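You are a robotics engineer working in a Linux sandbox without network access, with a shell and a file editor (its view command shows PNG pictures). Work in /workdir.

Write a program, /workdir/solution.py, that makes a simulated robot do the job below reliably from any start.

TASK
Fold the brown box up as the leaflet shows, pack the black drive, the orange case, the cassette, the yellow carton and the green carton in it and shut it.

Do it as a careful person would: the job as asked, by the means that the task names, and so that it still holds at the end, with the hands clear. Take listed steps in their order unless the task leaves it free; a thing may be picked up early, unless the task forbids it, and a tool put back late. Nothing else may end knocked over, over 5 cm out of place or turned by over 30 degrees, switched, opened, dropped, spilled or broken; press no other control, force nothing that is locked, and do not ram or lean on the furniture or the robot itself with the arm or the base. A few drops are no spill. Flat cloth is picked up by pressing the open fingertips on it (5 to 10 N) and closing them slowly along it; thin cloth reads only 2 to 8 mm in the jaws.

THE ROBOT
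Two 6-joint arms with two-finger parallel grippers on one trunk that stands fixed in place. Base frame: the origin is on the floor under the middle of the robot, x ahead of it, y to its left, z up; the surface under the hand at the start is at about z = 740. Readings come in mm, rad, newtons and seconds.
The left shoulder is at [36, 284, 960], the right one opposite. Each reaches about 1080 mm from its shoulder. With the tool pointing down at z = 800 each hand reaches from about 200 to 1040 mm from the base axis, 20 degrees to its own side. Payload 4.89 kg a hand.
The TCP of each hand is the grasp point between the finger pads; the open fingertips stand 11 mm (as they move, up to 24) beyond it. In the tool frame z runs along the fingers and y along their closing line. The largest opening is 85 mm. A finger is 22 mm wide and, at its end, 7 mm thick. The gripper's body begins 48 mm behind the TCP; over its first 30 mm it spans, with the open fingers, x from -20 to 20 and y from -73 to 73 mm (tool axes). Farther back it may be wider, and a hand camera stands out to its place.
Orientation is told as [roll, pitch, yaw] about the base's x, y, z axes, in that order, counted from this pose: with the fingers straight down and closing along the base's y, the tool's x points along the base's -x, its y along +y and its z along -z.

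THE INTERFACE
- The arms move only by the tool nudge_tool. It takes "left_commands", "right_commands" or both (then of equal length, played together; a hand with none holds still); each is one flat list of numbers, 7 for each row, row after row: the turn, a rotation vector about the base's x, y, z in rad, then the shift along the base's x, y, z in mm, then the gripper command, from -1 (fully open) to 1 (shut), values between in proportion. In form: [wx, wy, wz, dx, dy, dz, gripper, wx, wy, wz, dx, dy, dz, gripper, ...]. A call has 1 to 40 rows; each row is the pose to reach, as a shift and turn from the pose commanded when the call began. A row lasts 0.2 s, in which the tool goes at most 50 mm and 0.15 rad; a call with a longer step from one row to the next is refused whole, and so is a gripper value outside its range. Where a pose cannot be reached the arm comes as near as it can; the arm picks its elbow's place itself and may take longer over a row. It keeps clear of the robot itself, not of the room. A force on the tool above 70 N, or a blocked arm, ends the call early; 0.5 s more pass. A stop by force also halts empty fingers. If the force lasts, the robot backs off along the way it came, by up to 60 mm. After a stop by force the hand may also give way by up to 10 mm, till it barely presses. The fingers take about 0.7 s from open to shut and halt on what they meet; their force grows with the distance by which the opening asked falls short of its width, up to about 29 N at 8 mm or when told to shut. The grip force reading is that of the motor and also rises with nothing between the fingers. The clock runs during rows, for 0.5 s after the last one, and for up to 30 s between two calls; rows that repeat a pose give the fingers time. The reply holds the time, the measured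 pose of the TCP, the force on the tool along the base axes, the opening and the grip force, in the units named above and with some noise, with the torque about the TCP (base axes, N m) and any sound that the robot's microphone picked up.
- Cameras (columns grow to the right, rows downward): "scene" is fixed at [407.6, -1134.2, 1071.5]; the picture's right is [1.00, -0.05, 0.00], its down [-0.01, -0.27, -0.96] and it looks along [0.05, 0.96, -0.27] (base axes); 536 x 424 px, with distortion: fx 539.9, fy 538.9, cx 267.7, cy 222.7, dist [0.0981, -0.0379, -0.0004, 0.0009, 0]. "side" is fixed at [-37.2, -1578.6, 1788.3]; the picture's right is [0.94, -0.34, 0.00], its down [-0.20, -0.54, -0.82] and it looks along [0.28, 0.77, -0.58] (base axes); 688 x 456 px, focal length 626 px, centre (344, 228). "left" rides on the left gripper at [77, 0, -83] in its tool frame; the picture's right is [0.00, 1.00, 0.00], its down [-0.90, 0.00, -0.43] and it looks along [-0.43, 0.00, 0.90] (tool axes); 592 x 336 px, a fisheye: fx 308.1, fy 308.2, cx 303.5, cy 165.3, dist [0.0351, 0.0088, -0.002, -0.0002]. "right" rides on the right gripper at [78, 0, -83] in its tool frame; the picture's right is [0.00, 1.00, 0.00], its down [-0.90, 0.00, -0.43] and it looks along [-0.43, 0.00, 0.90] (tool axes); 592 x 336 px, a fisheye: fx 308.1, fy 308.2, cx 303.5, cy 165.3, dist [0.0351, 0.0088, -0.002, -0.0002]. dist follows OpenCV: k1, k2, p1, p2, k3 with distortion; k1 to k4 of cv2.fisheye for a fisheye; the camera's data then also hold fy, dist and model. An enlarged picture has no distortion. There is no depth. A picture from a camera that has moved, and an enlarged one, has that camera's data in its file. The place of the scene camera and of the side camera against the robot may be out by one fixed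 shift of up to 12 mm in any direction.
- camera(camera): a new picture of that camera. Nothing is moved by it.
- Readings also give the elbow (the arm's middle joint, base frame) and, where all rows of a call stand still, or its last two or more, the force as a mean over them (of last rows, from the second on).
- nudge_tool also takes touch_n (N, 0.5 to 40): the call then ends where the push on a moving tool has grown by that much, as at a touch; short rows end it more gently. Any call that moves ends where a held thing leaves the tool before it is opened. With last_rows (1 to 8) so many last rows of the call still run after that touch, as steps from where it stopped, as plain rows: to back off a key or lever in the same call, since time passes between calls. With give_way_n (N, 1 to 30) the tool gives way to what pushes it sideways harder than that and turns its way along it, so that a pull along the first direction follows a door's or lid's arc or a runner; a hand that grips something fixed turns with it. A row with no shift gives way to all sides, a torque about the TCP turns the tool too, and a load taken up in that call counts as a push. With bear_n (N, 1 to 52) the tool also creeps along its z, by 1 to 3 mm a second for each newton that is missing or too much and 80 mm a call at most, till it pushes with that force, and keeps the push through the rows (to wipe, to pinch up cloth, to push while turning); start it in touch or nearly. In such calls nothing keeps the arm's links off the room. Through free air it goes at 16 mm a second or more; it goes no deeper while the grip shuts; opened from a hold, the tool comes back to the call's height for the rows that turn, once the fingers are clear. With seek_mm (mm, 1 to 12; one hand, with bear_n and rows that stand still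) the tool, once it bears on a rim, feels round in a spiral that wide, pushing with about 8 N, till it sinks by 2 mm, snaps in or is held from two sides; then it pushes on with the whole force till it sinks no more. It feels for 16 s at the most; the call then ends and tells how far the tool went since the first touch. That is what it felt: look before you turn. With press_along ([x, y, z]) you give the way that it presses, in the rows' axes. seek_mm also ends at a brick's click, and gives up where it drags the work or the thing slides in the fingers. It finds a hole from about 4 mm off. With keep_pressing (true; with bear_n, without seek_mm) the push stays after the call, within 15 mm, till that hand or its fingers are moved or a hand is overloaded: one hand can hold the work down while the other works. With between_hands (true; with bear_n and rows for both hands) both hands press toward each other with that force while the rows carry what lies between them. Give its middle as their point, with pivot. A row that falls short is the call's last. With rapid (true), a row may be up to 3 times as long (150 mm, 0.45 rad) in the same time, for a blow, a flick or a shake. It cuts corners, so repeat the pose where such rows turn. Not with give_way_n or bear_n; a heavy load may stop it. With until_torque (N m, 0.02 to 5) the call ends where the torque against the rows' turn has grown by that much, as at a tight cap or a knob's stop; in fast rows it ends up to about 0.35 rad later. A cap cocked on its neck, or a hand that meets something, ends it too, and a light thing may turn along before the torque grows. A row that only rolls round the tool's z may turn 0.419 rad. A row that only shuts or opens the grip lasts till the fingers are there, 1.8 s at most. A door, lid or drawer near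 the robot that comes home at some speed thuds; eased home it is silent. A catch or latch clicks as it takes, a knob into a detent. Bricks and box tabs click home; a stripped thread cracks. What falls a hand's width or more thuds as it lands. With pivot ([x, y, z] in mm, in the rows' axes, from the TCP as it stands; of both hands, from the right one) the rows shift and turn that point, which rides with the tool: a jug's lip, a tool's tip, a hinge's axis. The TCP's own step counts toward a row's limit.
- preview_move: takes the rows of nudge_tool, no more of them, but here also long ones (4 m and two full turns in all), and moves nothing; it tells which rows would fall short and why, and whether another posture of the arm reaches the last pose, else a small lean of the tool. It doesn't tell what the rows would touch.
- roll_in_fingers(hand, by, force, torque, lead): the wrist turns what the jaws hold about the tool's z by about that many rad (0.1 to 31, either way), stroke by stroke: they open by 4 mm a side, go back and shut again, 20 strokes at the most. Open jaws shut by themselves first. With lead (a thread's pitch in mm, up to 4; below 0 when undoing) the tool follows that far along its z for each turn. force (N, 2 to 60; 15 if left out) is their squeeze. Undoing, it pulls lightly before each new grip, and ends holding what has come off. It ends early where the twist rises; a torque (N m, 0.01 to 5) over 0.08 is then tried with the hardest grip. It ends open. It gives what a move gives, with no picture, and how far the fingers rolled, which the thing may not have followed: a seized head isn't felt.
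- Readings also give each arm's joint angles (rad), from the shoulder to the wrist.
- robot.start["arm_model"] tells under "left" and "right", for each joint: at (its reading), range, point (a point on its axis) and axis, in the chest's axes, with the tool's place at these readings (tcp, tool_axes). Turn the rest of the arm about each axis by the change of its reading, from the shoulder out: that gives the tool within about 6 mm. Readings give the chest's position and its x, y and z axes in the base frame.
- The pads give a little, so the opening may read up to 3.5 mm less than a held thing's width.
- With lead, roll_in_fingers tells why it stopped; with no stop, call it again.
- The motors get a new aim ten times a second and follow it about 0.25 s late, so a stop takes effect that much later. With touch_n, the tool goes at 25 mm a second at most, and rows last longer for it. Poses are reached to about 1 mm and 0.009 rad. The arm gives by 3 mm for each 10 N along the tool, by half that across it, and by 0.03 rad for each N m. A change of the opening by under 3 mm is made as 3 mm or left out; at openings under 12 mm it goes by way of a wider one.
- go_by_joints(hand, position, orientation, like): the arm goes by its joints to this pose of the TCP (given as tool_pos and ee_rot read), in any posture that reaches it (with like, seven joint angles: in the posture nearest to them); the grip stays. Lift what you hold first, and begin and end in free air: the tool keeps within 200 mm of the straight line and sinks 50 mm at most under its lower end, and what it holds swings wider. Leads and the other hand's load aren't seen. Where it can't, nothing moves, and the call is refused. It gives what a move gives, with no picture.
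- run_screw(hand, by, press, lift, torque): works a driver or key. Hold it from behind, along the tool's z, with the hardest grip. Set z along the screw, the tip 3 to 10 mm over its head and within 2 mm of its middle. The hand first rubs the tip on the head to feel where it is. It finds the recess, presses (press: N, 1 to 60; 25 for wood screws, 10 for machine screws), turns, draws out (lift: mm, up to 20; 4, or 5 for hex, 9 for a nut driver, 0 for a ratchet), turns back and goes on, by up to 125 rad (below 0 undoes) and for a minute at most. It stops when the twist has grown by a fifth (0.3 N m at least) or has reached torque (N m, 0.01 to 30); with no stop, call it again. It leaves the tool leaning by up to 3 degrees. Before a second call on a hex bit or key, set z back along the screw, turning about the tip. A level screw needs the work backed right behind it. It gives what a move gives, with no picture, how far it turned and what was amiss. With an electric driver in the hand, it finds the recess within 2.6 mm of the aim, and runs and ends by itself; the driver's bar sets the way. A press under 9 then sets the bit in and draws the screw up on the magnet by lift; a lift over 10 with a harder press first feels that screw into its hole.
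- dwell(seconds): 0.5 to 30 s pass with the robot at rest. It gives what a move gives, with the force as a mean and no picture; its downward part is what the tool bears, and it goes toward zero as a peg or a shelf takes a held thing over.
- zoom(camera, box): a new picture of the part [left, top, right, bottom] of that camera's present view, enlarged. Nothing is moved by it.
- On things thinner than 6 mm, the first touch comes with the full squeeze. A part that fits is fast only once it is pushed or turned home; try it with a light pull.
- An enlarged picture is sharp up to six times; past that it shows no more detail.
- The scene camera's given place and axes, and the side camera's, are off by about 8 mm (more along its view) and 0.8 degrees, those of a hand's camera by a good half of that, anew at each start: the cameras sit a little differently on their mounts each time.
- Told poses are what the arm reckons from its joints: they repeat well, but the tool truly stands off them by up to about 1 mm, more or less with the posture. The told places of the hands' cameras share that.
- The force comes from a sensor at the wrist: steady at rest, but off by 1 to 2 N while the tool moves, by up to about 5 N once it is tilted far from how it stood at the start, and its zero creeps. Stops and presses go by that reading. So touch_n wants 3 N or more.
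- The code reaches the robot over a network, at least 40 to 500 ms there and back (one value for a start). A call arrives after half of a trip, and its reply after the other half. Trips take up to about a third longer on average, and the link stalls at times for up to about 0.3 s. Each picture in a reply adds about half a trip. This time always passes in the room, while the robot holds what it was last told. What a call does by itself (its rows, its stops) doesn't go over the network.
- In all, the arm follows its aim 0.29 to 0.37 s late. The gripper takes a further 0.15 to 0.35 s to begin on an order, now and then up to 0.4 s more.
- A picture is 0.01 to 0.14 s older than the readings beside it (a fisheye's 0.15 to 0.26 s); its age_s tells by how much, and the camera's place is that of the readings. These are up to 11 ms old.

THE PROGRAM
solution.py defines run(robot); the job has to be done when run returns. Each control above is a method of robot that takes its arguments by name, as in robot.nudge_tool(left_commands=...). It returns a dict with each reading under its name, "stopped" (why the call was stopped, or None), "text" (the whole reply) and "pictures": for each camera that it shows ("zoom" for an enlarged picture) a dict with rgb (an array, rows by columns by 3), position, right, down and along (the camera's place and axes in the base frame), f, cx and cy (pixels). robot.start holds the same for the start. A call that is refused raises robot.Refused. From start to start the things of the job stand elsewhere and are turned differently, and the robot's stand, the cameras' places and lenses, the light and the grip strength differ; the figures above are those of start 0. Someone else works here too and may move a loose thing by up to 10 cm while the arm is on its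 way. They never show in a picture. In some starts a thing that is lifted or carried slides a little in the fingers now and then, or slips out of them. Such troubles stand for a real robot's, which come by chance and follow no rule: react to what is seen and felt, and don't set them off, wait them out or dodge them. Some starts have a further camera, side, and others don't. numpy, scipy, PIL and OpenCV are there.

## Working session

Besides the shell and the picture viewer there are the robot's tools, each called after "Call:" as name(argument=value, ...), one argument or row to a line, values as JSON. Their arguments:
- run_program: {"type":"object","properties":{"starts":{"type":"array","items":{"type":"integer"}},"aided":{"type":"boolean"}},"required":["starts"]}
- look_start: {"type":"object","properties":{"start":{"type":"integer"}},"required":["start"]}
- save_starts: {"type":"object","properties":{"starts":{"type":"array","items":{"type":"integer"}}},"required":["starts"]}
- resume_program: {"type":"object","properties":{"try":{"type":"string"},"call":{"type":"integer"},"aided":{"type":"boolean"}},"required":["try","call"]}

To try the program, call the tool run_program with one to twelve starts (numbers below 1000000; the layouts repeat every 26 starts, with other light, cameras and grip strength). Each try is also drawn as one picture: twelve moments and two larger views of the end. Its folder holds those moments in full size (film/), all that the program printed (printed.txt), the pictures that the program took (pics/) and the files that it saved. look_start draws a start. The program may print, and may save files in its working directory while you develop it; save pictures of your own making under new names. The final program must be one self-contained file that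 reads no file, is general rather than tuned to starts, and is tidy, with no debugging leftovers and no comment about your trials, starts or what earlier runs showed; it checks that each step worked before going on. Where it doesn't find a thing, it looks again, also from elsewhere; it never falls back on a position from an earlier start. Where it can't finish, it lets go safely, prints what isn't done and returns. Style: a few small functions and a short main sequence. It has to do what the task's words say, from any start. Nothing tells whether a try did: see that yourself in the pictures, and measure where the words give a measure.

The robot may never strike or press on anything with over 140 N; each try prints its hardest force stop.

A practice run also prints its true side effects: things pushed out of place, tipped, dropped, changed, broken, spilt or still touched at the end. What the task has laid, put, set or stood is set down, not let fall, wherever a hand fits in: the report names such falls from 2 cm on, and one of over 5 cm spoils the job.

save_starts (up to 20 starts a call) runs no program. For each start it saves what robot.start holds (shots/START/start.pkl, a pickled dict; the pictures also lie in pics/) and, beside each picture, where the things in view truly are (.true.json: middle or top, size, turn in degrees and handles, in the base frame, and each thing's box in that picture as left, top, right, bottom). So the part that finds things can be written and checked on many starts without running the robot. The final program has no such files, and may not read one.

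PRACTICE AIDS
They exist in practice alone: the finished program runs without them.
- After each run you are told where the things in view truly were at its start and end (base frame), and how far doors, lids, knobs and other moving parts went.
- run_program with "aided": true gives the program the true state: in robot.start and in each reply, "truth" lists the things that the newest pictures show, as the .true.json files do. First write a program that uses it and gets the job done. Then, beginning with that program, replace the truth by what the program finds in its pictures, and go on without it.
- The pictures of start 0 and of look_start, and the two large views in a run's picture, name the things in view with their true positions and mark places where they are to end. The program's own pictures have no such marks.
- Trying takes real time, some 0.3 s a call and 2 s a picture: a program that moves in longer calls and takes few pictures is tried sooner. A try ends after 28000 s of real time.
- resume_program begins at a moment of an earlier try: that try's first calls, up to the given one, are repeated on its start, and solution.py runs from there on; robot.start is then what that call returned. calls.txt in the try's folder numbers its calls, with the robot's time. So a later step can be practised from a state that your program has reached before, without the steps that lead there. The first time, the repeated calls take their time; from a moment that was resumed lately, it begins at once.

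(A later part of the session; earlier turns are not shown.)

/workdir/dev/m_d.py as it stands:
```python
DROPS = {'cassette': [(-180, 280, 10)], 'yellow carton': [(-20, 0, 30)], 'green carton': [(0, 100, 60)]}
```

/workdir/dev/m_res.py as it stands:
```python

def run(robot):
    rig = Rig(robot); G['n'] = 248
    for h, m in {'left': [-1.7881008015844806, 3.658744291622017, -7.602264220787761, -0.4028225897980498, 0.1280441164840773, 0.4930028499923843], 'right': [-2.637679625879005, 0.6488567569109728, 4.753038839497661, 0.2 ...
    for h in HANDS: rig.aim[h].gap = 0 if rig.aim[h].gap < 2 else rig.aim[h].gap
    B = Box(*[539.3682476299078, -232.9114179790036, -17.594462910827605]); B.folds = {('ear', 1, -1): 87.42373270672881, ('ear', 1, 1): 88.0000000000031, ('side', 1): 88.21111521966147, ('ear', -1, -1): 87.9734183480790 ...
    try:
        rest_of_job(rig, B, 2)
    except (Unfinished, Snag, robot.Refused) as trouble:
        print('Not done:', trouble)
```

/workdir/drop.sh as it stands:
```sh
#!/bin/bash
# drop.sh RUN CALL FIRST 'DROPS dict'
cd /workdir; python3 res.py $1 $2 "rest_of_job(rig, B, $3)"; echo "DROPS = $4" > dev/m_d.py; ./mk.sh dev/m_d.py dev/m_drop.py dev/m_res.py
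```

```bash
cd /workdir && cat dev/motion.py dev/main.py dev/close.py
```

```text
"""Fold a mailer box from its flat blank, pack five things in it and shut it.

Lengths are in mm and angles in degrees. The box's frame has its origin on the table under the middle of the
base, y towards the front wall (the left hand's side) and x away from the robot.
"""
import itertools
import re
from contextlib import suppress

import cv2
import numpy as np
from scipy.spatial.transform import Rotation as Rot

X, Y, Z = np.eye(3)
HANDS = ('left', 'right')
OWN_SIDE = {'left': Y, 'right': -Y}
SHOULDER = {h: 60 * X + 420 * OWN_SIDE[h] for h in HANDS}
TABLE = 740.0


class Snag(Exception):
    """A move ran into something."""


class Unfinished(Exception):
    """A step has failed for good."""


# ---------------------------------------------------------------- poses and moves

def vec(*v):
    return np.array(v, float)


def unit(v):
    return v / np.linalg.norm(v)


def turn(axis, deg):
    return cv2.Rodrigues(np.radians(deg) * axis)[0]


def axes(along, cam):
    """Tool axes with the fingers pointing `along` and the camera on the side `cam`."""
    z = unit(along)
    x = unit(cam - z * (cam @ z))
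    return np.column_stack([x, np.cross(z, x), z])


def leaning(cam, deg):
    """Tool axes with the fingers down and the wrist leaning towards the camera's side."""
    return axes(-Z - cam * np.tan(np.radians(deg)), cam)


def tip_len(gap):
    """How far the fingertips stand beyond the TCP at this opening."""
    return np.sqrt(57.5 ** 2 - (gap / 2 - 5.5) ** 2) - 33.0


def strain(h, wrist):
    """How far these places of the wrist lie outside the ring that the arm reaches well."""
    r = np.linalg.norm((wrist - SHOULDER[h])[..., :2], axis=-1)
    return np.max([0 * r, 292 - r, r - 890, 250 - wrist[..., 0]], 0)


class Pose:
    def __init__(self, p, R, gap):
        self.p, self.R, self.gap = np.array(p, float), R, gap

    def shifted(self, d, gap=None):
        return Pose(self.p + d, self.R, self.gap if gap is None else gap)

    def above(self, z):
        return self.shifted(Z * max(0, z - self.p[2]))

    def steps_to(self, goal, speed):
        spin = Rot.from_matrix(goal.R @ self.R.T).as_rotvec()
        way, angle = np.linalg.norm(goal.p - self.p), np.linalg.norm(spin)
        n = int(max(way / (0.2 * speed), angle / min(0.145, speed * 0.0015))) + 1
        return [Pose(self.p + s * (goal.p - self.p), Rot.from_rotvec(s * spin).as_matrix() @ self.R,
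                     self.gap + s * (goal.gap - self.gap)) for s in np.arange(1, n + 1) / n]

    def row_from(self, start):
        spin = Rot.from_matrix(self.R @ start.R.T).as_rotvec()
        return [*spin, *(self.p - start.p), np.clip(1 - self.gap / 42.5, -1, 1)]


class Frame:
    def __init__(self, x, y, yaw, z=TABLE):
        self.place(x, y, yaw, z)

    def place(self, x, y, yaw, z=TABLE):
        self.o, self.yaw, self.R = vec(x, y, z), yaw, turn(Z, yaw)

    def world(self, p):
        return np.asarray(p, float) @ self.R.T + self.o

    def local(self, p):
        return (p - self.o) @ self.R

    def pose(self, p, R, gap=0.0, at=(0, 0, 0)):
        """The pose that puts the point `at` (tool axes, from the middle of the fingertips) at p."""
        return Pose(self.world(p - R @ (vec(*at) + Z * tip_len(gap))), self.R @ R, gap)


class Rig:
    """The robot, with the pose last asked of each hand and the correction to each hand camera's place."""

    def __init__(self, robot):
        self.robot, self.now = robot, robot.dwell(seconds=0.5)
        self.aim = {h: self.measured(h) for h in HANDS}
        self.mount = {h: np.zeros(6) for h in HANDS}

    def measured(self, h):
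        R = Rot.from_euler('xyz', self.now[h + '_ee_rot']).as_matrix() @ np.diag([-1.0, 1.0, -1.0])
        return Pose(self.now[h + '_tool_pos'], R, min(85.0, self.now[h + '_finger_gap']))

    def force(self, h):
        return np.array(self.now.get(h + '_mean force', self.now[h + '_contact_force']))

    def resync(self, h):
        self.aim[h] = self.measured(h).shifted(0, self.aim[h].gap)

    def move(self, h, *path, speed=240, rest=0, **options):
        """Follow the path as nearly as the arm can, then stand for `rest` rows; True if it ended at a touch."""
        rows = [self.aim[h]]
        for goal in path:
            rows += rows[-1].steps_to(goal, speed)
        rows = rows[1:] + rows[-1:] * rest
        for _ in range(12):
            commands = [float(v) for q in rows[:40] for v in q.row_from(self.aim[h])]
            self.now = self.robot.nudge_tool(**{h + '_commands': commands}, **options)
            stop = self.now['stopped']
            cut = re.search(r'(stopped in|arm can:) row (\d+)', f"{stop} {self.now['text']}")
            played = int(cut[2]) if cut else 40
            self.aim[h], rows = rows[:played][-1], rows[played:]
            if cut or 'bear_n' in options:
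                self.resync(h)
            if stop and 'held thing' not in stop:
                if 'touch_n' in options:
                    return True
                raise Snag(stop)
            if not rows:
                return False
            rows = self.aim[h].steps_to(rows[0], speed) + rows[1:]
        raise Snag('a place is out of reach')

    def travel(self, h, goal, *path, clear=140, **options):
        """Go to the goal by way of free air above the things on the table, then follow the path."""
        self.move(h, self.aim[h].above(TABLE + clear), goal.above(TABLE + clear), goal, *path, **options)

    def lift(self, h, by=40, way=Z):
        self.move(h, self.aim[h].shifted(way * by), rest=1)
        self.resync(h)

    def bear(self, h, force, way, rest, **options):
        self.move(h, rest=rest + 1, bear_n=force, press_along=way.tolist(), **options)

    def let_go(self, h):
        """Open the fingers a little and draw them back; what they hold in the air is first lowered till it stands."""
        gap, height = self.now[h + '_finger_gap'], self.aim[h].p[2] - TABLE
        if gap > self.aim[h].gap + 5 and height > 45:
            self.move(h, self.aim[h].shifted(Z * (22 - height)), speed=25, touch_n=5)
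        self.move(h, self.aim[h].shifted(0, min(85, gap + 8)), rest=2)
        self.lift(h, 70, -self.aim[h].R[:, 2])



def run(robot):
    rig = Rig(robot)
    to_do = ['fold the box', *(f'pack the {thing.name}' for thing in THINGS), 'shut the box']
    try:
        B, room = survey(rig)
        fold(rig, B, room)
        to_do.pop(0)
        near = B.world((0, 300, 0))
        for thing in THINGS:
            near = pack(rig, B, thing, near)
            to_do.pop(0)
        shut(rig, B)
    except (Unfinished, Snag, robot.Refused) as trouble:
        print(f'Stopped: {trouble}. Not done:', ', '.join(to_do))
        for h in ('right', 'left'):
            with suppress(Snag, robot.Refused):
                rig.let_go(h)
                rig.lift(h, 100)

# ---------------------------------------------------------------- shutting

def lid_at(wall, bend, r, off=T):
    """The point r along the lid's outer face, with the back wall and the lid at these angles."""
    return BACK.at(wall, 51.5) + r * BACK.along(wall + bend) + off * BACK.along(wall + bend - 90)


def back_up(rig, B, h, x):
    """Stand the shut fingers against the wall at this hand's end, so that the box can't slide that way."""
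    def at(y, z):
        return B.pose(x * X + y * OWN_SIDE[h] + z * Z, leaning(OWN_SIDE[h], 25), at=(-11, 0, 0))

    rig.travel(h, at(115, 110), at(100, 40))
    rig.move(h, at(88.5, 40), speed=30)


def bring_lid(rig, B):
    """Push the lid from behind, up and over, till it stands 20 degrees ajar; the right hand keeps it there."""
    def on_lid(wall, bend):
        return B.pose(lid_at(wall, bend, 140) + 55 * X, leaning(-Y, 43), at=(-11, 0, 0))

    back_up(rig, B, 'left', 55)
    under = on_lid(12, 0)
    rig.travel('right', under.shifted(B.R @ vec(0, -90, 130)), under.shifted(B.R @ vec(0, -60, 60)), under, clear=220)
    rig.move('right', *[on_lid(min(a, 90), max(a - 90, 0)) for a in range(24, 139, 6)], speed=120)
    rig.move('left', rig.aim['left'].shifted(B.R @ vec(0, 60, 40)), B.pose(vec(-35, 150, 150), leaning(-X, 0), 85))
    rig.move('right', on_lid(90, 58), on_lid(90, 67), speed=80)
    B.folds.update(back=90, lid=69)


def tuck_flap(rig, B):
    """With one left finger on the lid, bend the flap in with the other and lower both behind the front wall."""
    def straddle(ajar, bend, r=29):
        outer = lid_at(90, 90 - ajar, 163, 0) + r * FRONT.along(ajar - bend) + T * FRONT.along(90 + ajar - bend)
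        span = outer - lid_at(90, 90 - ajar, 106)
        gap = np.linalg.norm(span)
        return B.pose(outer - 35 * X, axes(np.cross(span, X), -X), gap, at=(0, gap / 2, 0))

    rig.move('left', straddle(20, 42).shifted(Z * 40), straddle(20, 42), speed=100)
    rig.move('right', rig.aim['right'].shifted(B.R @ vec(0, -20, 40)))
    back_up(rig, B, 'right', -35)
    rig.move('left', *[straddle(20, bend) for bend in (55, 70, 85, 98)], straddle(19, 113), speed=30, rest=2)
    rig.move('left', straddle(12.5, 111), speed=20, rest=1)
    rig.move('left', straddle(9, 45, 24), speed=30, rest=1)
    rig.lift('left', 40)


def press_lid(rig, B):
    rig.move('left', B.pose(vec(0, 55, 110), leaning(-X, 0)), rest=2)
    rig.move('left', B.pose(vec(0, 55, 53), leaning(-X, 0)), speed=30, rest=5)
    rig.lift('left', 80)


def shut(rig, B):
    def act():
        see(rig, B, 'left', (-30, 110, 340), -X, 12, ('back', 'lid') if B.folds['lid'] > 20 else ())
        bring_lid(rig, B)
        track_box(look(rig, 'left', B.world((-70, 120, 260)), B.R @ -X, 12), B, ())
        tuck_flap(rig, B)
        press_lid(rig, B)
        rig.move('right', rig.aim['right'].shifted(B.R @ vec(0, -40, 0)), speed=60)

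    def closed():
        park(rig, B, 'left')
        park(rig, B, 'right')
        B.folds.update(back=88, lid=92, flap=88)
        if track_box(look(rig, 'right', B.world((0, -230, 320)), B.R @ -Y, 42), B, ['lid']) and B.folds['lid'] > 86:
            return True
        park(rig, B, 'right')
        B.folds.update(back=75, lid=45, flap=58)

    until(rig, 'left', 'the lid does not stay shut', act, closed)
```

```bash
cd /workdir && cat dev/vision.py dev/fold.py; cat dev/m_drop.py res.py
```

```text
# ---------------------------------------------------------------- the box's shape

T = 1.4  # half the card's thickness


def mirrored(*half):
    return [*half, *((-x, y) for x, y in half[::-1])]


# Each panel: its parent, a point of its crease, the way it points when flat, and its outline on the flat blank.
PANELS = {
    'base': (None, (0, 0), Y, mirrored((96.5, -86.5), (96.5, 86.5))),
    'front': ('base', (0, 86.5), Y, mirrored((98, 86.5), (98, 137.6))),
    'rim': ('front', (0, 137.6), Y, mirrored((94, 137.6), (94, 144.3))),
    'inner': ('rim', (0, 144.3), Y, mirrored((94, 144.3), (91, 194), (70, 194), (70, 197), (36, 197), (36, 194))),
    'back': ('base', (0, -86.5), -Y, mirrored((96, -86.5), (96, -138))),
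    'lid': ('back', (0, -138), -Y, mirrored((92, -138), (92, -301))),
    'flap': ('lid', (0, -301), -Y, mirrored((88, -301), (76, -343.5))),
}
for s in (-1, 1):
    PANELS['side', s] = 'base', (s * 96.5, 0), s * X, vec((96.5, -83), (147.5, -83), (147.5, 83), (96.5, 83)) * (s, 1)
    PANELS['wing', s] = 'lid', (s * 92, 0), s * X, vec(
        (92, -143), (103, -146), (114, -156), (125, -172), (135, -192), (135, -278), (92, -295)) * (s, 1)
    for e in (-1, 1):
        PANELS['ear', s, e] = ('side', s), (0, e * 83), e * Y, vec(
            (99.5, 83), (146, 83), (146, 121), (135.5, 142), (99.5, 142)) * (s, e)


def ring(corners, step):
    """The outline through these corners, with a point every `step` or so."""
    corners = np.array(corners, float)
    return np.concatenate([np.linspace(a, b, int(np.linalg.norm(b - a) / step) + 1, endpoint=False)
                           for a, b in zip(corners, np.roll(corners, -1, 0))])


RINGS = {name: ring([(x, y, T) for x, y in panel[3]], 8) for name, panel in PANELS.items()}


def box_faces(frame, folds):
    """The outline of each panel in the room, for these crease angles."""
    place = {None: (frame.R, frame.o)}
    for name, (parent, crease, way, _) in PANELS.items():
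        (R, t), o, Q = place[parent], vec(*crease, T), turn(vec(way[1], -way[0], 0), folds.get(name, 0))
        place[name] = R @ Q, R @ (o - Q @ o) + t
    return [RINGS[name] @ place[name][0].T + place[name][1] for name in PANELS]


class Box(Frame):
    """The box's frame, and the angle of each crease that has been bent."""

    def __init__(self, x, y, yaw):
        super().__init__(x, y, yaw)
        self.folds = {}

    def faces(self, folds=()):
        return box_faces(self, {**self.folds, **dict(folds)})


# ---------------------------------------------------------------- seeing

class View:
    """A picture from a hand's camera; `mount` corrects the told place of the camera (mm and degrees)."""

    def __init__(self, picture, mount):
        self.data, self.mount = picture, mount
        self.told = np.array([picture['right'], picture['down'], picture['along']])
        self.rgb = cv2.GaussianBlur(picture['rgb'].astype(np.float32), (0, 0), 0.8)
        red, _, blue = cv2.split(self.rgb)
        self.warm, self.light = (red - blue) / (red + blue + 15), self.rgb.mean(2)

    def project(self, points):
        c = self.data
        q = ((points - c['position']) @ self.told.T - self.mount[:3]) @ turn(self.mount[3:], 1)
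        r = np.hypot(q[..., 0], q[..., 1]) + 1e-9
        a = np.minimum(np.arctan2(r, q[..., 2]), 1.7)
        s = a * np.polyval([*c['dist'][::-1], 1], a * a) / r
        return q[..., :2] * s[..., None] * (c['f'], c['fy']) + (c['cx'], c['cy'])

    def cover(self, faces, scale=1):
        mask = np.zeros(np.multiply(self.light.shape, scale), np.uint8)
        for face in faces:
            cv2.fillPoly(mask, [np.round(((self.project(face) + 0.5) * scale - 0.5) * 16).astype(np.int32)], 1, shift=4)
        return mask

    def own_fingers(self):
        """The part of the picture that the shut gripper hides."""
        row, col = np.indices(self.light.shape) / len(self.light)
        return (row > 0.73) | (row > 0.53) & (abs(col - col.mean()) < 0.22)

    def white(self):
        """The table's colour in this picture."""
        bright = self.light > 0.6 * np.percentile(self.light, 92)
        pale = bright & (self.warm < np.percentile(self.warm[bright], 10) + 0.09)
        return np.median(self.rgb[pale & (self.light >= np.median(self.light[pale]))], 0)

    def cardness(self, faces=None):
        """Per pixel: 1 on card, -1 on the table (as it looks round `faces`), NaN on dark things such as the fingers."""
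        white = self.white()
        lit, table = self.light > 0.4 * white.mean(), (white[0] - white[2]) / (white[0] + white[2] + 15)
        if faces:
            away = cv2.distanceTransform(1 - self.cover(faces), cv2.DIST_L2, 3)
            table = np.median(np.r_[self.warm[lit & (away > 10) & (away < 40) & (self.warm < table + 0.2)], table])
        warm = self.warm - table
        card = np.percentile(np.r_[warm[(warm > 0.1) & (warm < 0.4)], 0.22], 35)
        likeness = np.clip(2 * warm / card - 1, -1.2, 1.2).astype(np.float32)
        return np.where(~lit & (likeness < 0), np.nan, likeness)

    def likeness(self, colour):
        """Per pixel: about 1 where it has this colour (shares of red, green and blue; None for black), else -1."""
        rgb = self.rgb / self.white()
        tint = (rgb + 0.02) / (rgb + 0.02).sum(2, keepdims=True) - 1 / 3
        if colour is None:
            tinted = np.maximum(0, np.linalg.norm(tint, axis=2) - 0.05)
            match = 0.5 - 2.2 * np.log(rgb.max(2) / 0.42 + 0.02) - 10 * tinted
        else:
            way = vec(*colour) - 1 / 3
            match = (tint @ way - 1.5 * np.linalg.norm(np.cross(tint, way), axis=2)) / (way @ way)
        return np.clip(2 * match - 1, -2, 2).astype(np.float32)


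def pick(image, uv, outside=np.nan):
    uv = uv.astype(np.float32)
    return cv2.remap(image, uv[..., 0], uv[..., 1], cv2.INTER_LINEAR, borderValue=outside)


def look(rig, h, place=None, cam=-X, tilt=0):
    """A picture with the hand's camera at `place`, on the side `cam` of the fingers and tilted towards them."""
    if place is not None:
        R = leaning(cam, tilt - 25.5)
        with suppress(Snag):
            rig.travel(h, Pose(place - R @ vec(77, 0, -83), R, 0), rest=2)
    return View(rig.robot.camera(camera=h)['pictures'][h], rig.mount[h])


def level(z, mm):
    """A grid of points at the height z over the whole table; its rows run along x."""
    return np.dstack(np.broadcast_arrays(np.arange(100, 900, mm)[:, None], np.arange(-800, 500, mm), z))


def search(view, likeness, stencil, z, mm, yaws):
    """Where on the level z a stencil fits best: its score, and x, y and yaw."""
    grid, half = level(z, mm), len(stencil) // 2
    plan, found = np.pad(np.nan_to_num(pick(likeness, view.project(grid))), half), []
    for yaw in yaws:
        turned = cv2.warpAffine(stencil, cv2.getRotationMatrix2D((half, half), yaw, 1), stencil.shape)
        score = cv2.matchTemplate(plan, turned, cv2.TM_CCORR)
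        found.append((score.max(), (*grid.reshape(-1, 3)[score.argmax(), :2], yaw)))
    return max(found)


def midpoints(faces):
    return np.concatenate([(face + np.roll(face, -1, 0)) / 2 for face in faces])


def silhouette(view, faces, likeness, reach):
    """The model's outline points that are in sight, their normals, and where an edge is seen near each (or NaN)."""
    uv = view.project(midpoints(faces))
    way = np.concatenate([np.roll(p, -1, 0) - p for p in map(view.project, faces)])
    length = np.linalg.norm(way, axis=1)
    normal = way[:, ::-1] * (1, -1) / (length[:, None] + 1e-9)

    def across(px):
        return uv[:, None] + np.reshape(px, (-1, 1)) * normal[:, None]

    covered = pick(view.cover(faces, 3), across([-4, -1.2, 1.2, 4]) * 3 + 1, 1) > 0
    plus, minus = covered[:, 0] & ~covered[:, 2:].any(1), covered[:, 3] & ~covered[:, :2].any(1)
    normal[minus] *= -1
    px = np.arange(-reach - 3, reach + 3.1, 0.5)
    windows = np.lib.stride_tricks.sliding_window_view(pick(likeness, across(px)), 13, 1)
    drop = windows @ np.r_[np.ones(6), 0, -np.ones(6)] / 12
    shown = np.flatnonzero((plus | minus) & (length > 1.5) & np.isfinite(drop[:, 2 * reach]))
    px, drop = px[6:-6], np.nan_to_num(drop)
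    best = drop.max(1, keepdims=True)
    peak = np.maximum(drop - 0.8 * best, 0) * (abs(px - px[drop.argmax(1), None]) < 2.1) + 1e-9
    offset = np.where(best[:, 0] > 0.35, peak @ px / peak.sum(1), np.nan)
    return shown, normal[shown], (uv + normal * offset[:, None])[shown]


def fit(views, likeness, model, start, spread, reaches=(12, 7, 4, 3)):
    """Adjust the parameters of `model` till its outline lies on the edges seen; also gives the share that does."""
    start, spread = np.array(start, float), np.array(spread, float)
    p = start
    for reach in reaches:
        matches = [silhouette(v, model(p), like, reach) for v, like in zip(views, likeness)]

        def misses(q):
            points = midpoints(model(q))
            return np.nan_to_num(np.concatenate(
                [((v.project(points[i]) - seen) * n).sum(1) for v, (i, n, seen) in zip(views, matches)]), nan=99)

        for _ in range(3):
            miss = misses(p)
            J = np.column_stack([(misses(p + d) - miss) / 0.01 for d in np.diag(0.01 * spread)])
            weighted = J.T * 0.3 / (1 + (4 * miss / reach) ** 2)
            p = p - spread * np.linalg.solve(weighted @ J + np.eye(len(p)), weighted @ miss + (p - start) / spread)
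    miss = abs(misses(p))
    return p, (miss < 2).sum() / max(len(miss), 25)


def spot_box(view, folds):
    """Search the whole picture for the box."""
    mask = np.zeros((151, 151), np.float32)
    for face in box_faces(Frame(0, 0, 0), folds):
        cv2.fillPoly(mask, [np.round(face[:, 1::-1] / 5 + 75).astype(np.int32)], 1)
    stencil = (1.5 * mask - 0.5 * cv2.dilate(mask, np.ones((7, 7)))) / mask.sum()
    return search(view, view.cardness(), stencil, TABLE + 20 * bool(folds), 5, range(-90, 90, 3))


def track_box(view, B, watch):
    """Update the box's frame and creases from a picture; those in `watch` may stand at any angle."""
    likeness = view.cardness(B.faces())
    folds, weight = dict(B.folds), np.nan_to_num(likeness)
    for name in watch:
        folds[name] = max(range(0, 106, 5), key=lambda a: (view.cover(box_faces(B, {**folds, name: a})) * weight).sum())
    p, share = fit([view], [likeness], lambda p: box_faces(Frame(*p[:3]), dict(zip(folds, p[3:]))),
                   [*B.o[:2], B.yaw, *folds.values()], [5, 5, 2] + [15 if name in watch else 2 for name in folds])
    if share > 0.55:
        B.place(*p[:3])
        B.folds.update(zip(folds, p[3:]))
    return share > 0.55


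def see(rig, B, h, place, cam, tilt=0, watch=()):
    """Look at the box from `place` (box frame); if it isn't where it was, search for it from higher up."""
    if track_box(look(rig, h, B.world(place), B.R @ cam, tilt), B, watch):
        return
    for x in (-100, -20, -170):
        view = look(rig, h, B.world((x, place[1], 400)), -X, 20)
        if track_box(view, B, watch):
            return
        moved = Box(*spot_box(view, B.folds)[1])
        moved.folds = B.folds
        if track_box(view, moved, watch):
            return B.place(*moved.o[:2], moved.yaw)
    raise Unfinished('the box is not to be seen')


# ---------------------------------------------------------------- getting ready

def park(rig, B, h):
    rig.travel(h, B.pose(330 * OWN_SIDE[h] + vec(0, 0, 290), leaning(unit(OWN_SIDE[h] - X), 0)))


def calibrate(rig, B):
    """Look at the blank from several sides to correct its frame and the cameras' places; the views, if they agree."""
    views = []
    for h, plan in (('right', ((0, 0, 55, 0), (60, -70, 0, 0), (0, -210, -90, 0))),
                    ('left', ((-45, -10, -55, 22), (-70, 70, 0, 20), (0, 140, 90, 16)))):
        for x, y, side, tilt in plan:
            views.append(look(rig, h, B.world((x, y, 310)), B.R @ turn(Z, -side) @ -X, tilt))
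        park(rig, B, h)

    def model(p):
        rig.mount['left'][:], rig.mount['right'][:] = p[3:9], p[9:]
        return box_faces(Frame(*p[:3]), {})

    p, share = fit(views, [v.cardness(B.faces()) for v in views], model, [*B.o[:2], B.yaw] + [0] * 12,
                   [15, 15, 4] + [4, 4, 4, 0.5, 0.5, 0.5] * 2, (16, 10, 6, 4, 3))
    B.place(*p[:3])
    model(p * (share > 0.85))
    return views if share > 0.85 else None


def map_room(B, views):
    """A function that tells how far points on the table lie from the nearest thing other than the box."""
    grid, taken = level(TABLE, 3), False
    for view in views:
        rough = cv2.morphologyEx(view.light, cv2.MORPH_GRADIENT, np.ones((3, 3))) / view.white().mean()
        rough[view.own_fingers() | (cv2.dilate(view.cover(B.faces()), np.ones((11, 11))) > 0)] = 0
        taken = taken | (pick(rough, view.project(grid), 0) > 0.12)
    taken = cv2.morphologyEx(np.uint8(taken), cv2.MORPH_CLOSE, cv2.getStructuringElement(cv2.MORPH_ELLIPSE, (15, 15)))
    distance = 3 * (cv2.distanceTransform(1 - taken, cv2.DIST_L2, 5) - cv2.distanceTransform(taken, cv2.DIST_L2, 5))
    return lambda points: pick(distance, (points - grid[0, 0])[None, :, 1::-1] / 3, 0)[0]


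def survey(rig):
    """Find the flat blank; gives it, and the map of the free room round it."""
    for h in HANDS:
        rig.lift(h, 60)
    rig.travel('left', Pose(vec(480, 280, TABLE + 330), leaning(-X, 0), 0))
    for x, y in ((490, -280), (620, -280), (400, -280), (490, -450), (490, -100)):
        view = look(rig, 'right', vec(x, y, TABLE + 450))
        score, place = spot_box(view, {})
        B = Box(*place)
        views = score > 0.6 and calibrate(rig, B)
        if views:
            return B, map_room(B, [view, *views])
    raise Unfinished('the flat box is not to be seen')


def best_place(B, room, fingers, work):
    """The nearest place for the box with room round it and at `fingers`, and each hand's `work` in its reach."""
    outline = B.local(np.concatenate(B.faces()))[:, :2]
    points = [*outline[(outline[:, 0] > -50) | (outline[:, 1] > 100)],
              *(p + vec(*d) for p in fingers for d in itertools.product((-6, 0, 6), repeat=2))]
    points, work = np.array(points) @ (X, Y), {h: np.array(work[h]) @ (X, Y) for h in HANDS}
    start = vec(*B.o[:2], B.yaw)

    def cost(p):
        F = Frame(*p)
        crowding = 2 * np.maximum(0, 9 - room(F.world(points)))
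        faults = np.concatenate([crowding, *(strain(h, F.world(work[h])) for h in HANDS)])
        return faults @ faults + np.linalg.norm((p - start) * (1, 1, 3))

    def descend(p):
        for _ in range(60):
            p = min(p + steps, key=cost)
        return p

    steps = np.array(list(itertools.product((0, -3, 3), (0, -3, 3), (0, -1, 1) if B.folds else (0,))))
    return Frame(*min(descend(start), descend(start + (0, 70 if B.folds else -40, 0)), key=cost))


def slide(rig, B, goal):
    """Drag the flat blank under the fingertips, or the box by its front wall."""
    def on_wall(frame, gap):
        return frame.pose(vec(0, 82.5, 25), leaning(-X, 0)).shifted(0, gap)

    if B.folds:
        rig.travel('left', on_wall(B, 50))
        rig.move('left', on_wall(B, 0), rest=2)
        rig.move('left', on_wall(goal, 0), speed=70)
        rig.move('left', on_wall(goal, 40))
    else:
        rig.travel('left', B.pose(vec(0, 50, 8), leaning(-X, 0), 85))
        rig.bear('left', 9, -Z, 8)
        rig.move('left', rig.aim['left'].shifted(1.2 * (goal.o - B.o)), speed=30, bear_n=9)
    B.place(*goal.o[:2], goal.yaw)


def make_room(rig, B, room, fingers, **work):
    for _ in range(3):
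        goal = best_place(B, room, fingers, work)
        if np.linalg.norm(goal.world((0, -200, 0)) - B.world((0, -200, 0))) < 5:
            return
        park(rig, B, 'right')
        with suppress(Snag):
            slide(rig, B, goal)
        rig.let_go('left')
        see(rig, B, 'left', (-30, 30, 300), -X, 12)


# ---------------------------------------------------------------- folding

class Crease:
    """A fold line through (x, y) on the blank, whose panel points along `out` when flat."""

    def __init__(self, x, y, out):
        self.o, self.out = vec(x, y, T), out

    def along(self, deg):
        return self.out * np.cos(np.radians(deg)) + Z * np.sin(np.radians(deg))

    def at(self, deg, r, off=0.0):
        """The point r from the crease on the panel folded by `deg`, and `off` beyond its outer face's side."""
        return self.o + r * self.along(deg) + off * self.along(deg - 90)


FRONT, RIM, BACK, FLAP = Crease(0, 86.5, Y), Crease(0, 141, Y), Crease(0, -86.5, -Y), Crease(0, -301, -Y)


def until(rig, h, what, act, done, tries=3):
    """Do `act` till `done` confirms it."""
    for _ in range(tries):
        try:
            act()
        except Snag:
            rig.let_go(h)
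        if done():
            return
    raise Unfinished(what)


def hold(rig, B, h, y, lean=20, check=lambda: None):
    """Pin the card to the table with shut fingers, so that it can't slide; again if `check` finds it elsewhere."""
    for _ in range(3):
        was = B.o
        rig.travel(h, B.pose(vec(0, y, 7), leaning(OWN_SIDE[h], lean), at=(11, 0, 0)))
        rig.bear(h, 35, -Z, 6, keep_pressing=True)
        check()
        if np.linalg.norm(B.o - was) < 12:
            return
        rig.lift(h)


def pad(B, c, cam, p, lean, gap):
    """The pose with the tip of the outer finger's pad at p, facing the crease; the wrist leans outwards."""
    R = axes(-c.along(90 - lean), cam)
    return B.pose(p, R, gap, at=(0, np.sign(R[:, 1] @ c.out) * gap / 2, 0))


def prise(rig, B, h, c, width, cam):
    """Press a pad against a flat panel's edge and swing the edge up along its arc; True if the edge came along."""
    def outside(z):
        return pad(B, c, cam, c.at(0, width + 7) + (z - T) * Z, 3, 85)

    rig.travel(h, outside(4), rest=2)
    free = rig.force(h)
    rig.move(h, outside(-2.5), speed=8, rest=3)
    rig.move(h, rig.aim[h].shifted(Z * 0.3 * ((rig.force(h) - free)[2] - 1.5)))
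    rig.bear(h, 16, B.R @ -c.out, 12)
    start, r = rig.aim[h], width - 4.5
    rig.move(h, *[start.shifted(B.R @ (c.at(a, r) - c.at(0, r))) for a in range(5, 71, 5)], speed=35, rest=2)
    carried = np.linalg.norm(rig.force(h) - free) > 3.5
    rig.move(h, rig.aim[h].shifted(B.R @ (c.at(40, width + 12) - c.at(70, r))), speed=60)
    rig.resync(h)
    return carried


def push_over(rig, B, h, c, width, cam, angle):
    """Push a raised panel almost flat the other way, so that it springs back no further than upright."""
    def on(a):
        p = c.at(a, width, T) - 9 * c.along(75) if a < 75 else c.at(a, width - 9, T)
        return pad(B, c, cam, p, np.interp(a, (25, 105), (2, 15)), 60)

    first = on(max(21, angle - 12)).shifted(B.R @ c.out * 6)
    rig.move(h, first.shifted(Z * 15), first, speed=100)
    rig.move(h, *map(on, np.linspace(max(25, angle - 8), 163, 16)), speed=70, rest=24)
    rig.move(h, *map(on, np.linspace(163, 70, 6)), speed=120)


def stand_up(rig, B, h, name, c, width, cam, check):
    """Crease a panel so that it stands upright by itself; `check` looks at the box and gives the panel's angle."""
    def act():
        angle = B.folds.get(name, 0)
        if angle > 15:
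            rig.travel(h, pad(B, c, cam, c.at(0, width + 8) + 70 * Z, 2, 60))
        elif not any(prise(rig, B, h, c, width, cam) for _ in range(2)):
            return
        push_over(rig, B, h, c, width, cam, max(angle, 33))

    until(rig, h, f'the {np.ravel(name)[0]} panel does not stand', act, lambda: check() > 80, 4)


def fold_sides(rig, B):
    def check(*watch):
        see(rig, B, 'right', (0, -190, 300), -Y, 14, watch)
        return B.folds[watch[0]] if watch else None

    hold(rig, B, 'left', 60, 20, check)
    for s in (1, -1):
        B.folds.update({('ear', s, e): -25 for e in (-1, 1)})
        stand_up(rig, B, 'right', ('side', s), Crease(96.5 * s, -15, s * X), 51, -Y, lambda: check(('side', s)))
    rig.lift('left')


def fold_ears(rig, B, h):
    """Sweep each ear at this hand's end inwards, then squeeze it towards its side wall to set the crease."""
    end = int(OWN_SIDE[h][1])

    def sweep(s):
        def at(x, y, gap, z=22):
            return B.pose(vec(s * x, end * y, z), leaning(OWN_SIDE[h], 0), gap)

        rig.travel(h, at(152, 124, 0))
        rig.move(h, at(100, 124, 0), at(80, 118, 0), at(66, 109, 0), speed=70)
        rig.move(h, at(94, 109, 56), speed=40, rest=1)
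        rig.move(h, at(94, 56, 56), speed=70)
        rig.move(h, at(86.5, 56, 25), speed=20, rest=26)
        rig.move(h, at(94, 66, 56), at(94, 112, 56), at(94, 118, 56, 100), speed=120)

    def turned_in(name):
        see(rig, B, h, (0, end * 190, 300), OWN_SIDE[h], 14, [name])
        if B.folds[name] > 15:
            B.folds[name] = 88
        return B.folds[name] > 15

    for s in (1, -1):
        until(rig, h, 'an ear does not stay in', lambda: sweep(s), lambda: turned_in(('ear', s, end)))


def roll_in(rig, B):
    """Scoop the front wall upright and close the fingers on it, turning the inner wall down inside it."""
    def outer(y, z, lean, gap=85):
        return pad(B, FRONT, -X, vec(-10, y, z), lean, gap)

    def inner(y, z, lean):
        return outer(88, z - (88 - y) * np.tan(np.radians(lean)), lean, (88 - y) / np.cos(np.radians(lean)))

    rig.travel('left', outer(165, 70, 25), outer(150, 35, 25), outer(135, 10, 25))
    rig.move('left', outer(118, 22, 25), outer(106, 33, 28), outer(88, 39, 30), speed=70)
    for y, z, lean in ((43, 65, 30), (48, 49, 20), (54, 37, 10), (63, 27, 3), (71, 22, 0), (78.5, 21, 0)):
        rig.move('left', inner(y, z, lean), speed=30, rest=1)


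def lock_tabs(rig, B):
    """Press on the doubled wall, which the left hand holds upright, till its tabs snap into the base."""
    extra = np.clip(B.yaw / 3, 0, 10)  # the more the box is turned, the nearer the two wrists come
    R, y = leaning(-Y, 22 + extra), 83 + 0.4 * extra
    rig.lift('right', 70)
    rig.move('right', *(B.pose(vec(76, *p), R) for p in ((40, 85), (y, 75), (y, 66))), speed=100)
    for force in (20, 35, 48):
        rig.bear('right', force, -Z, 8, keep_pressing=True)
    rig.move('left', rig.aim['left'].shifted(0, 30), rest=5)
    rig.lift('right', 30)
    rig.move('right', B.pose(vec(60, -20, 120), R), B.pose(vec(0, -120, 140), R))
    rig.lift('left', 100)


def fold_front(rig, B):
    def check(*watch):
        see(rig, B, 'left', (0, 120, 300), -X, 8, watch)

    def inner_bend():
        check('inner')
        return B.folds['inner'] + B.folds['rim']

    def raised():
        check('front')
        return B.folds['front'] > 15

    def roll():
        hold(rig, B, 'right', -45)
        roll_in(rig, B)
        lock_tabs(rig, B)

    def locked():
        B.folds.update(rim=90, inner=90)
        check('front')
        return B.folds['front'] > 72

    rig.travel('left', B.pose(vec(0, 170, 150), leaning(Y, 0)))
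    hold(rig, B, 'right', -45, 20, check)
    fold_ears(rig, B, 'left')
    B.folds['rim'] = 12
    stand_up(rig, B, 'left', 'inner', RIM, 53, -X, inner_bend)
    until(rig, 'left', 'the front wall does not rise', lambda: prise(rig, B, 'left', FRONT, 58.5, -X), raised, 4)
    rig.lift('right')
    until(rig, 'left', 'the front wall does not lock', roll, locked)


def raise_lid(rig, B):
    """Pinch the raised flap and swing the lid up, to crease the back wall; then let the lid down to rest."""
    def pinch(a, lean, gap=0):
        return B.pose(BACK.at(a, 213) + 18.6 * BACK.along(90 + lean), axes(-BACK.along(90 + lean), -X), gap)

    def behind(y, z, gap):
        return pad(B, FLAP, -X, vec(0, y, z), 0, gap)

    rig.travel('right', behind(-350, 10, 50))
    rig.move('right', behind(-332, 16, 50), behind(-318, 20, 40), behind(-302.5, 20, 30), speed=70)
    rig.move('right', pinch(0, 0), speed=40, rest=4)
    rig.move('right', *[pinch(a, a * 0.45) for a in range(6, 73, 6)], speed=120, rest=15)
    rig.move('right', *[pinch(a, a - 40) for a in (60, 45, 34)], speed=120)
    rig.move('right', pinch(34, -6, 50), speed=40, rest=3)
    rig.lift('right', 60)


def fold_back(rig, B, room):
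    def check(*watch):
        see(rig, B, 'right', (20, -225, 320), -X, 0, watch)
        return B.folds[watch[0]] if watch else None

    def fold_wing(s):
        hold(rig, B, 'left', -155, 20, check)
        stand_up(rig, B, 'right', ('wing', s), Crease(92 * s, -245, s * X), 43, -Y, lambda: check(('wing', s)))

    ahead = [(-85, 105), (85, 105)]
    make_room(rig, B, room, [(156, -124), (154, -245), *ahead], left=[(0, -72)], right=[(-152, -124), (0, -310)])
    hold(rig, B, 'left', 45, 10, check)
    fold_ears(rig, B, 'right')
    rig.travel('right', B.pose(vec(0, -330, 200), leaning(-Y, 0)))
    rig.lift('left')
    fold_wing(1)
    rig.lift('left')
    make_room(rig, B, room, [(0, -362), *ahead], left=[(0, -72), (60, -55)], right=[(-116, -245), (-20, -380)])
    fold_wing(-1)
    until(rig, 'right', 'the flap does not rise',
          lambda: prise(rig, B, 'right', FLAP, 42, -X), lambda: check('flap') > 18, 4)
    rig.lift('left')
    hold(rig, B, 'left', 55, 12)
    B.folds.update(flap=48, lid=0)
    until(rig, 'right', 'the lid does not rise', lambda: raise_lid(rig, B), lambda: check('back') > 15)
    rig.lift('left')
    park(rig, B, 'right')


def fold(rig, B, room):
    make_room(rig, B, room, [(166, -15), (0, 214)], left=[(-130, 124), (152, 124), (94, 56)], right=[(-128, -15)])
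    fold_sides(rig, B)
    fold_front(rig, B)
    fold_back(rig, B, room)

_lower = lower
def lower(rig, thing, frame, lean):
    if DROPS.get(thing.name):
        x, y, yaw = DROPS[thing.name].pop(0); B = G['B']
        pose = thing.grasp(Frame(*B.world((x, y, 0))[:2], B.yaw + yaw), lean).shifted(0, rig.aim['left'].gap).above(TABLE + 100)
        rig.travel('left', pose, clear=100, speed=160, rest=1)
        rig.move('left', pose.shifted(0, 85), rest=4); rig.move('left', pose, rest=3)
        note('  DROPPED', thing.name)
    return _lower(rig, thing, frame, lean)
def rest_of_job(rig, B, first):
    near = B.world((0, 300, 0))
    for thing in THINGS[first:]:
        near = pack(rig, B, thing, near)
    shut(rig, B)
"""res.py RUN CALL 'code' : builds solution.py that restores the state of that run at that call and runs code."""
import sys,pickle,subprocess
run,call,code=sys.argv[1],int(sys.argv[2]),sys.argv[3]
tr=[t for t in pickle.load(open(f'runs/{run}/tracks.pkl','rb')) if t[0]<=call][-1]
folds={k:float(v) for k,v in tr[6].items()}
open('dev/m_res.py','w').write(f'''
def run(robot):
    rig = Rig(robot); G['n'] = {call + 1}
    for h, m in {tr[4]!r}.items(): rig.mount[h][:] = m
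    for h in HANDS: rig.aim[h].gap = 0 if rig.aim[h].gap < 2 else rig.aim[h].gap
    B = Box(*{[float(v) for v in tr[5]]!r}); B.folds = {folds!r}; G['B'] = B
    try:
        {code}
    except (Unfinished, Snag, robot.Refused) as trouble:
        print('Not done:', trouble)
''')
subprocess.run(['./mk.sh','dev/m_res.py'])
```

```bash
cd /workdir && ./drop.sh 034_start32 247 2 "{'cassette': [(30, 78, 10)]}" && tail -60 solution.py
```

```text
(no output)
```

```bash
cd /workdir && cat mk.sh; tail -40 solution.py; python3 -c "import ast;ast.parse(open('solution.py').read())"
```

```text
#!/bin/bash
cd /workdir; cat dev/motion.py dev/vision.py dev/fold.py $(ls dev/pack.py dev/close.py 2>/dev/null) dev/dbg.py "$@" > solution.py; python3 -c "exec(open('solution.py').read().replace('\'log.txt\'','\'/dev/null\''))"; python3 -m pyflakes solution.py 2>/dev/null
    return q, at
def keep(view, tag):
    d = dict(view.data); d['rgb'] = cv2.imencode('.png', d['rgb'])[1]
    pickle.dump((d, view.mount.copy(), G['truth']), open(f"view{G['n']:03d}_{tag}.pkl", 'wb'))
_map = map_room
def map_room(B, views):
    note('survey', G['share'], G['rig'].mount); compare(B)
    for i, v in enumerate(views): keep(v, f'survey{i}')
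    return _map(B, views)
_best = best_place
def best_place(B, room, fingers, work):
    F = _best(B, room, fingers, work)
    note(f'  PLACE {B.o[:2]} {B.yaw:.0f} -> {F.o[:2]} {F.yaw:.0f} room', room(F.world(np.array(fingers) @ (X, Y))), 'strain', [strain(h, F.world(np.array(work[h]) @ (X, Y))) for h in HANDS])
    return F
DROPS = {'cassette': [(30, 78, 10)]}

_lower = lower
def lower(rig, thing, frame, lean):
    if DROPS.get(thing.name):
        x, y, yaw = DROPS[thing.name].pop(0); B = G['B']
        pose = thing.grasp(Frame(*B.world((x, y, 0))[:2], B.yaw + yaw), lean).shifted(0, rig.aim['left'].gap).above(TABLE + 100)
        rig.travel('left', pose, clear=100, speed=160, rest=1)
        rig.move('left', pose.shifted(0, 85), rest=4); rig.move('left', pose, rest=3)
        note('  DROPPED', thing.name)
    return _lower(rig, thing, frame, lean)
def rest_of_job(rig, B, first):
    near = B.world((0, 300, 0))
    for thing in THINGS[first:]:
        near = pack(rig, B, thing, near)
    shut(rig, B)

def run(robot):
    rig = Rig(robot); G['n'] = 248
    for h, m in {'left': [-1.7881008015844806, 3.658744291622017, -7.602264220787761, -0.4028225897980498, 0.1280441164840773, 0.4930028499923843], 'right': [-2.637679625879005, 0.6488567569109728, 4.753038839497661, 0.2709322772154873, -0.19800885739924567, 0.1831512032969909]}.items(): rig.mount[h][:] = m
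    for h in HANDS: rig.aim[h].gap = 0 if rig.aim[h].gap < 2 else rig.aim[h].gap
    B = Box(*[539.3682476299078, -232.9114179790036, -17.594462910827605]); B.folds = {('ear', 1, -1): 87.42373270672881, ('ear', 1, 1): 88.0000000000031, ('side', 1): 88.21111521966147, ('ear', -1, -1): 87.97341834807905, ('ear', -1, 1): 87.99999999999767, ('side', -1): 89.31413742245591, 'rim': 89.92418622807263, 'inner': 90.0, 'front': 88.07088587942069, ('wing', 1): 90.66252858809524, ('wing', -1): 87.16216811729416, 'flap': 48.5622056873794, 'lid': 1.2856079812813495, 'back': 25.034708000513998}; G['B'] = B
    try:
        rest_of_job(rig, B, 2)
    except (Unfinished, Snag, robot.Refused) as trouble:
        print('Not done:', trouble)
```

Call:
resume_program(
  try="034_start32",
  call=247,
  aided=true,
)

```text
start 32: the program ran to its end; ended at 824 s after 135 calls; force stops 0; side effects: none; picture: runs/037_start32/film.png
truly, at the start (base frame, mm): brown box middle [517.0, -314.0, 741.0], turned 146.0 degrees; black drive middle [379.0, 166.0, 752.0], turned 15.0 degrees; brown box inside top [516.0, -316.0, 743.0], turned 146.0 degrees; orange case middle [457.0, 195.0, 752.0], turned 7.0 degrees; cassette middle [484.0, 47.0, 752.0], turned 14.0 degrees; yellow carton middle [402.0, 30.0, 757.0], turned 8.0 degrees; green carton middle [450.0, 118.0, 757.0], turned 104.0 degrees; box leaflet middle [825.0, -438.0, 873.0], turned -109.0 degrees; brown box left side middle [619.0, -382.0, 741.0], turned to 0.0 degrees (shut 90.0, open 0.0); brown box left front ear middle [681.0, -288.0, 741.0], turned to -0.0 degrees (shut 90.0, open 0.0); brown box left back ear middle [557.0, -475.0, 741.0], turned to 0.0 degrees (shut 90.0, open 0.0);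 brown box front wall middle [579.0, -221.0, 741.0], turned to -0.0 degrees (shut 90.0, open 0.0); brown box wall top middle [595.0, -196.0, 741.0], turned to -0.0 degrees (shut 90.0, open 0.0); red audio lead middle [661.0, 268.0, 746.0]; green audio lead middle [661.0, 224.0, 746.0]; blue audio lead middle [661.0, 312.0, 746.0]
truly, at the end (base frame, mm): brown box middle [542.0, -231.0, 741.0], turned 163.0 degrees; black drive middle [506.0, -205.0, 751.0], turned 73.0 degrees; brown box inside top [541.0, -233.0, 743.0], turned 163.0 degrees; orange case middle [493.0, -263.0, 751.0], turned -17.0 degrees; cassette middle [584.0, -246.0, 751.0], turned 73.0 degrees; yellow carton middle [560.0, -290.0, 756.0], turned -107.0 degrees; green carton middle [590.0, -192.0, 756.0], turned 73.0 degrees; brown box back wall middle [516.0, -315.0, 767.0], turned to 87.5 degrees (shut 90.0, open 0.0); brown box lid middle [540.0, -238.0, 792.0], turned to 92.8 degrees (shut 90.0, open 0.0); brown box right back ear middle [452.0, -291.0, 767.0], turned to 89.4 degrees (shut 90.0, open 0.0); brown box left back ear middle [582.0, -331.0, 767.0], turned to 89.4 degrees (shut 90.0, open 0.0); brown box right lid wing middle [452.0, -208.0, 772.0], turned to 88.0 degrees (shut 90.0, open 0.0); brown box left lid wing middle [628.0, -262.0, 772.0], turned to 91.7 degrees (shut 90.0, open 0.0); brown box right side middle [449.0, -203.0, 767.0], turned to 89.6 degrees (shut 90.0, open 0.0); brown box left side middle [634.0, -259.0, 767.0], turned to 89.6 degrees (shut 90.0, open 0.0); brown box wall top middle [566.0, -151.0, 793.0], turned to 88.0 degrees (shut 90.0, open 0.0)
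truly, parts that move: brown box left side turns from 90 (shut) to 0 (open) degrees: 0 at the start, 0 to 89.7 on the way, 89.6 at the end; brown box left front ear turns from 90 (shut) to 0 (open) degrees: -0 at the start, -0 to -0 on the way, -0 at the end; brown box left back ear turns from 90 (shut) to 0 (open) degrees: 0 at the start, 0 to 90 on the way, 89.4 at the end; brown box front wall turns from 90 (shut) to 0 (open) degrees: -0 at the start, -0 to 89.4 on the way, 89.4 at the end; brown box wall top turns from 90 (shut) to 0 (open) degrees: -0 at the start, -0 to 88.2 on the way, 88 at the end; brown box inner wall turns from 90 (shut) to 0 (open) degrees: 91 at the start, 91 to 91.4 on the way, 91.4 at the end; brown box lid flap turns from 90 (shut) to 0 (open) degrees: 46.8 at the start, 46.6 to 104.2 on the way, 86.7 at the end; brown box right side turns from 90 (shut) to 0 (open) degrees: 89.6 at the start, 89.6 to 89.6 on the way, 89.6 at the end
```

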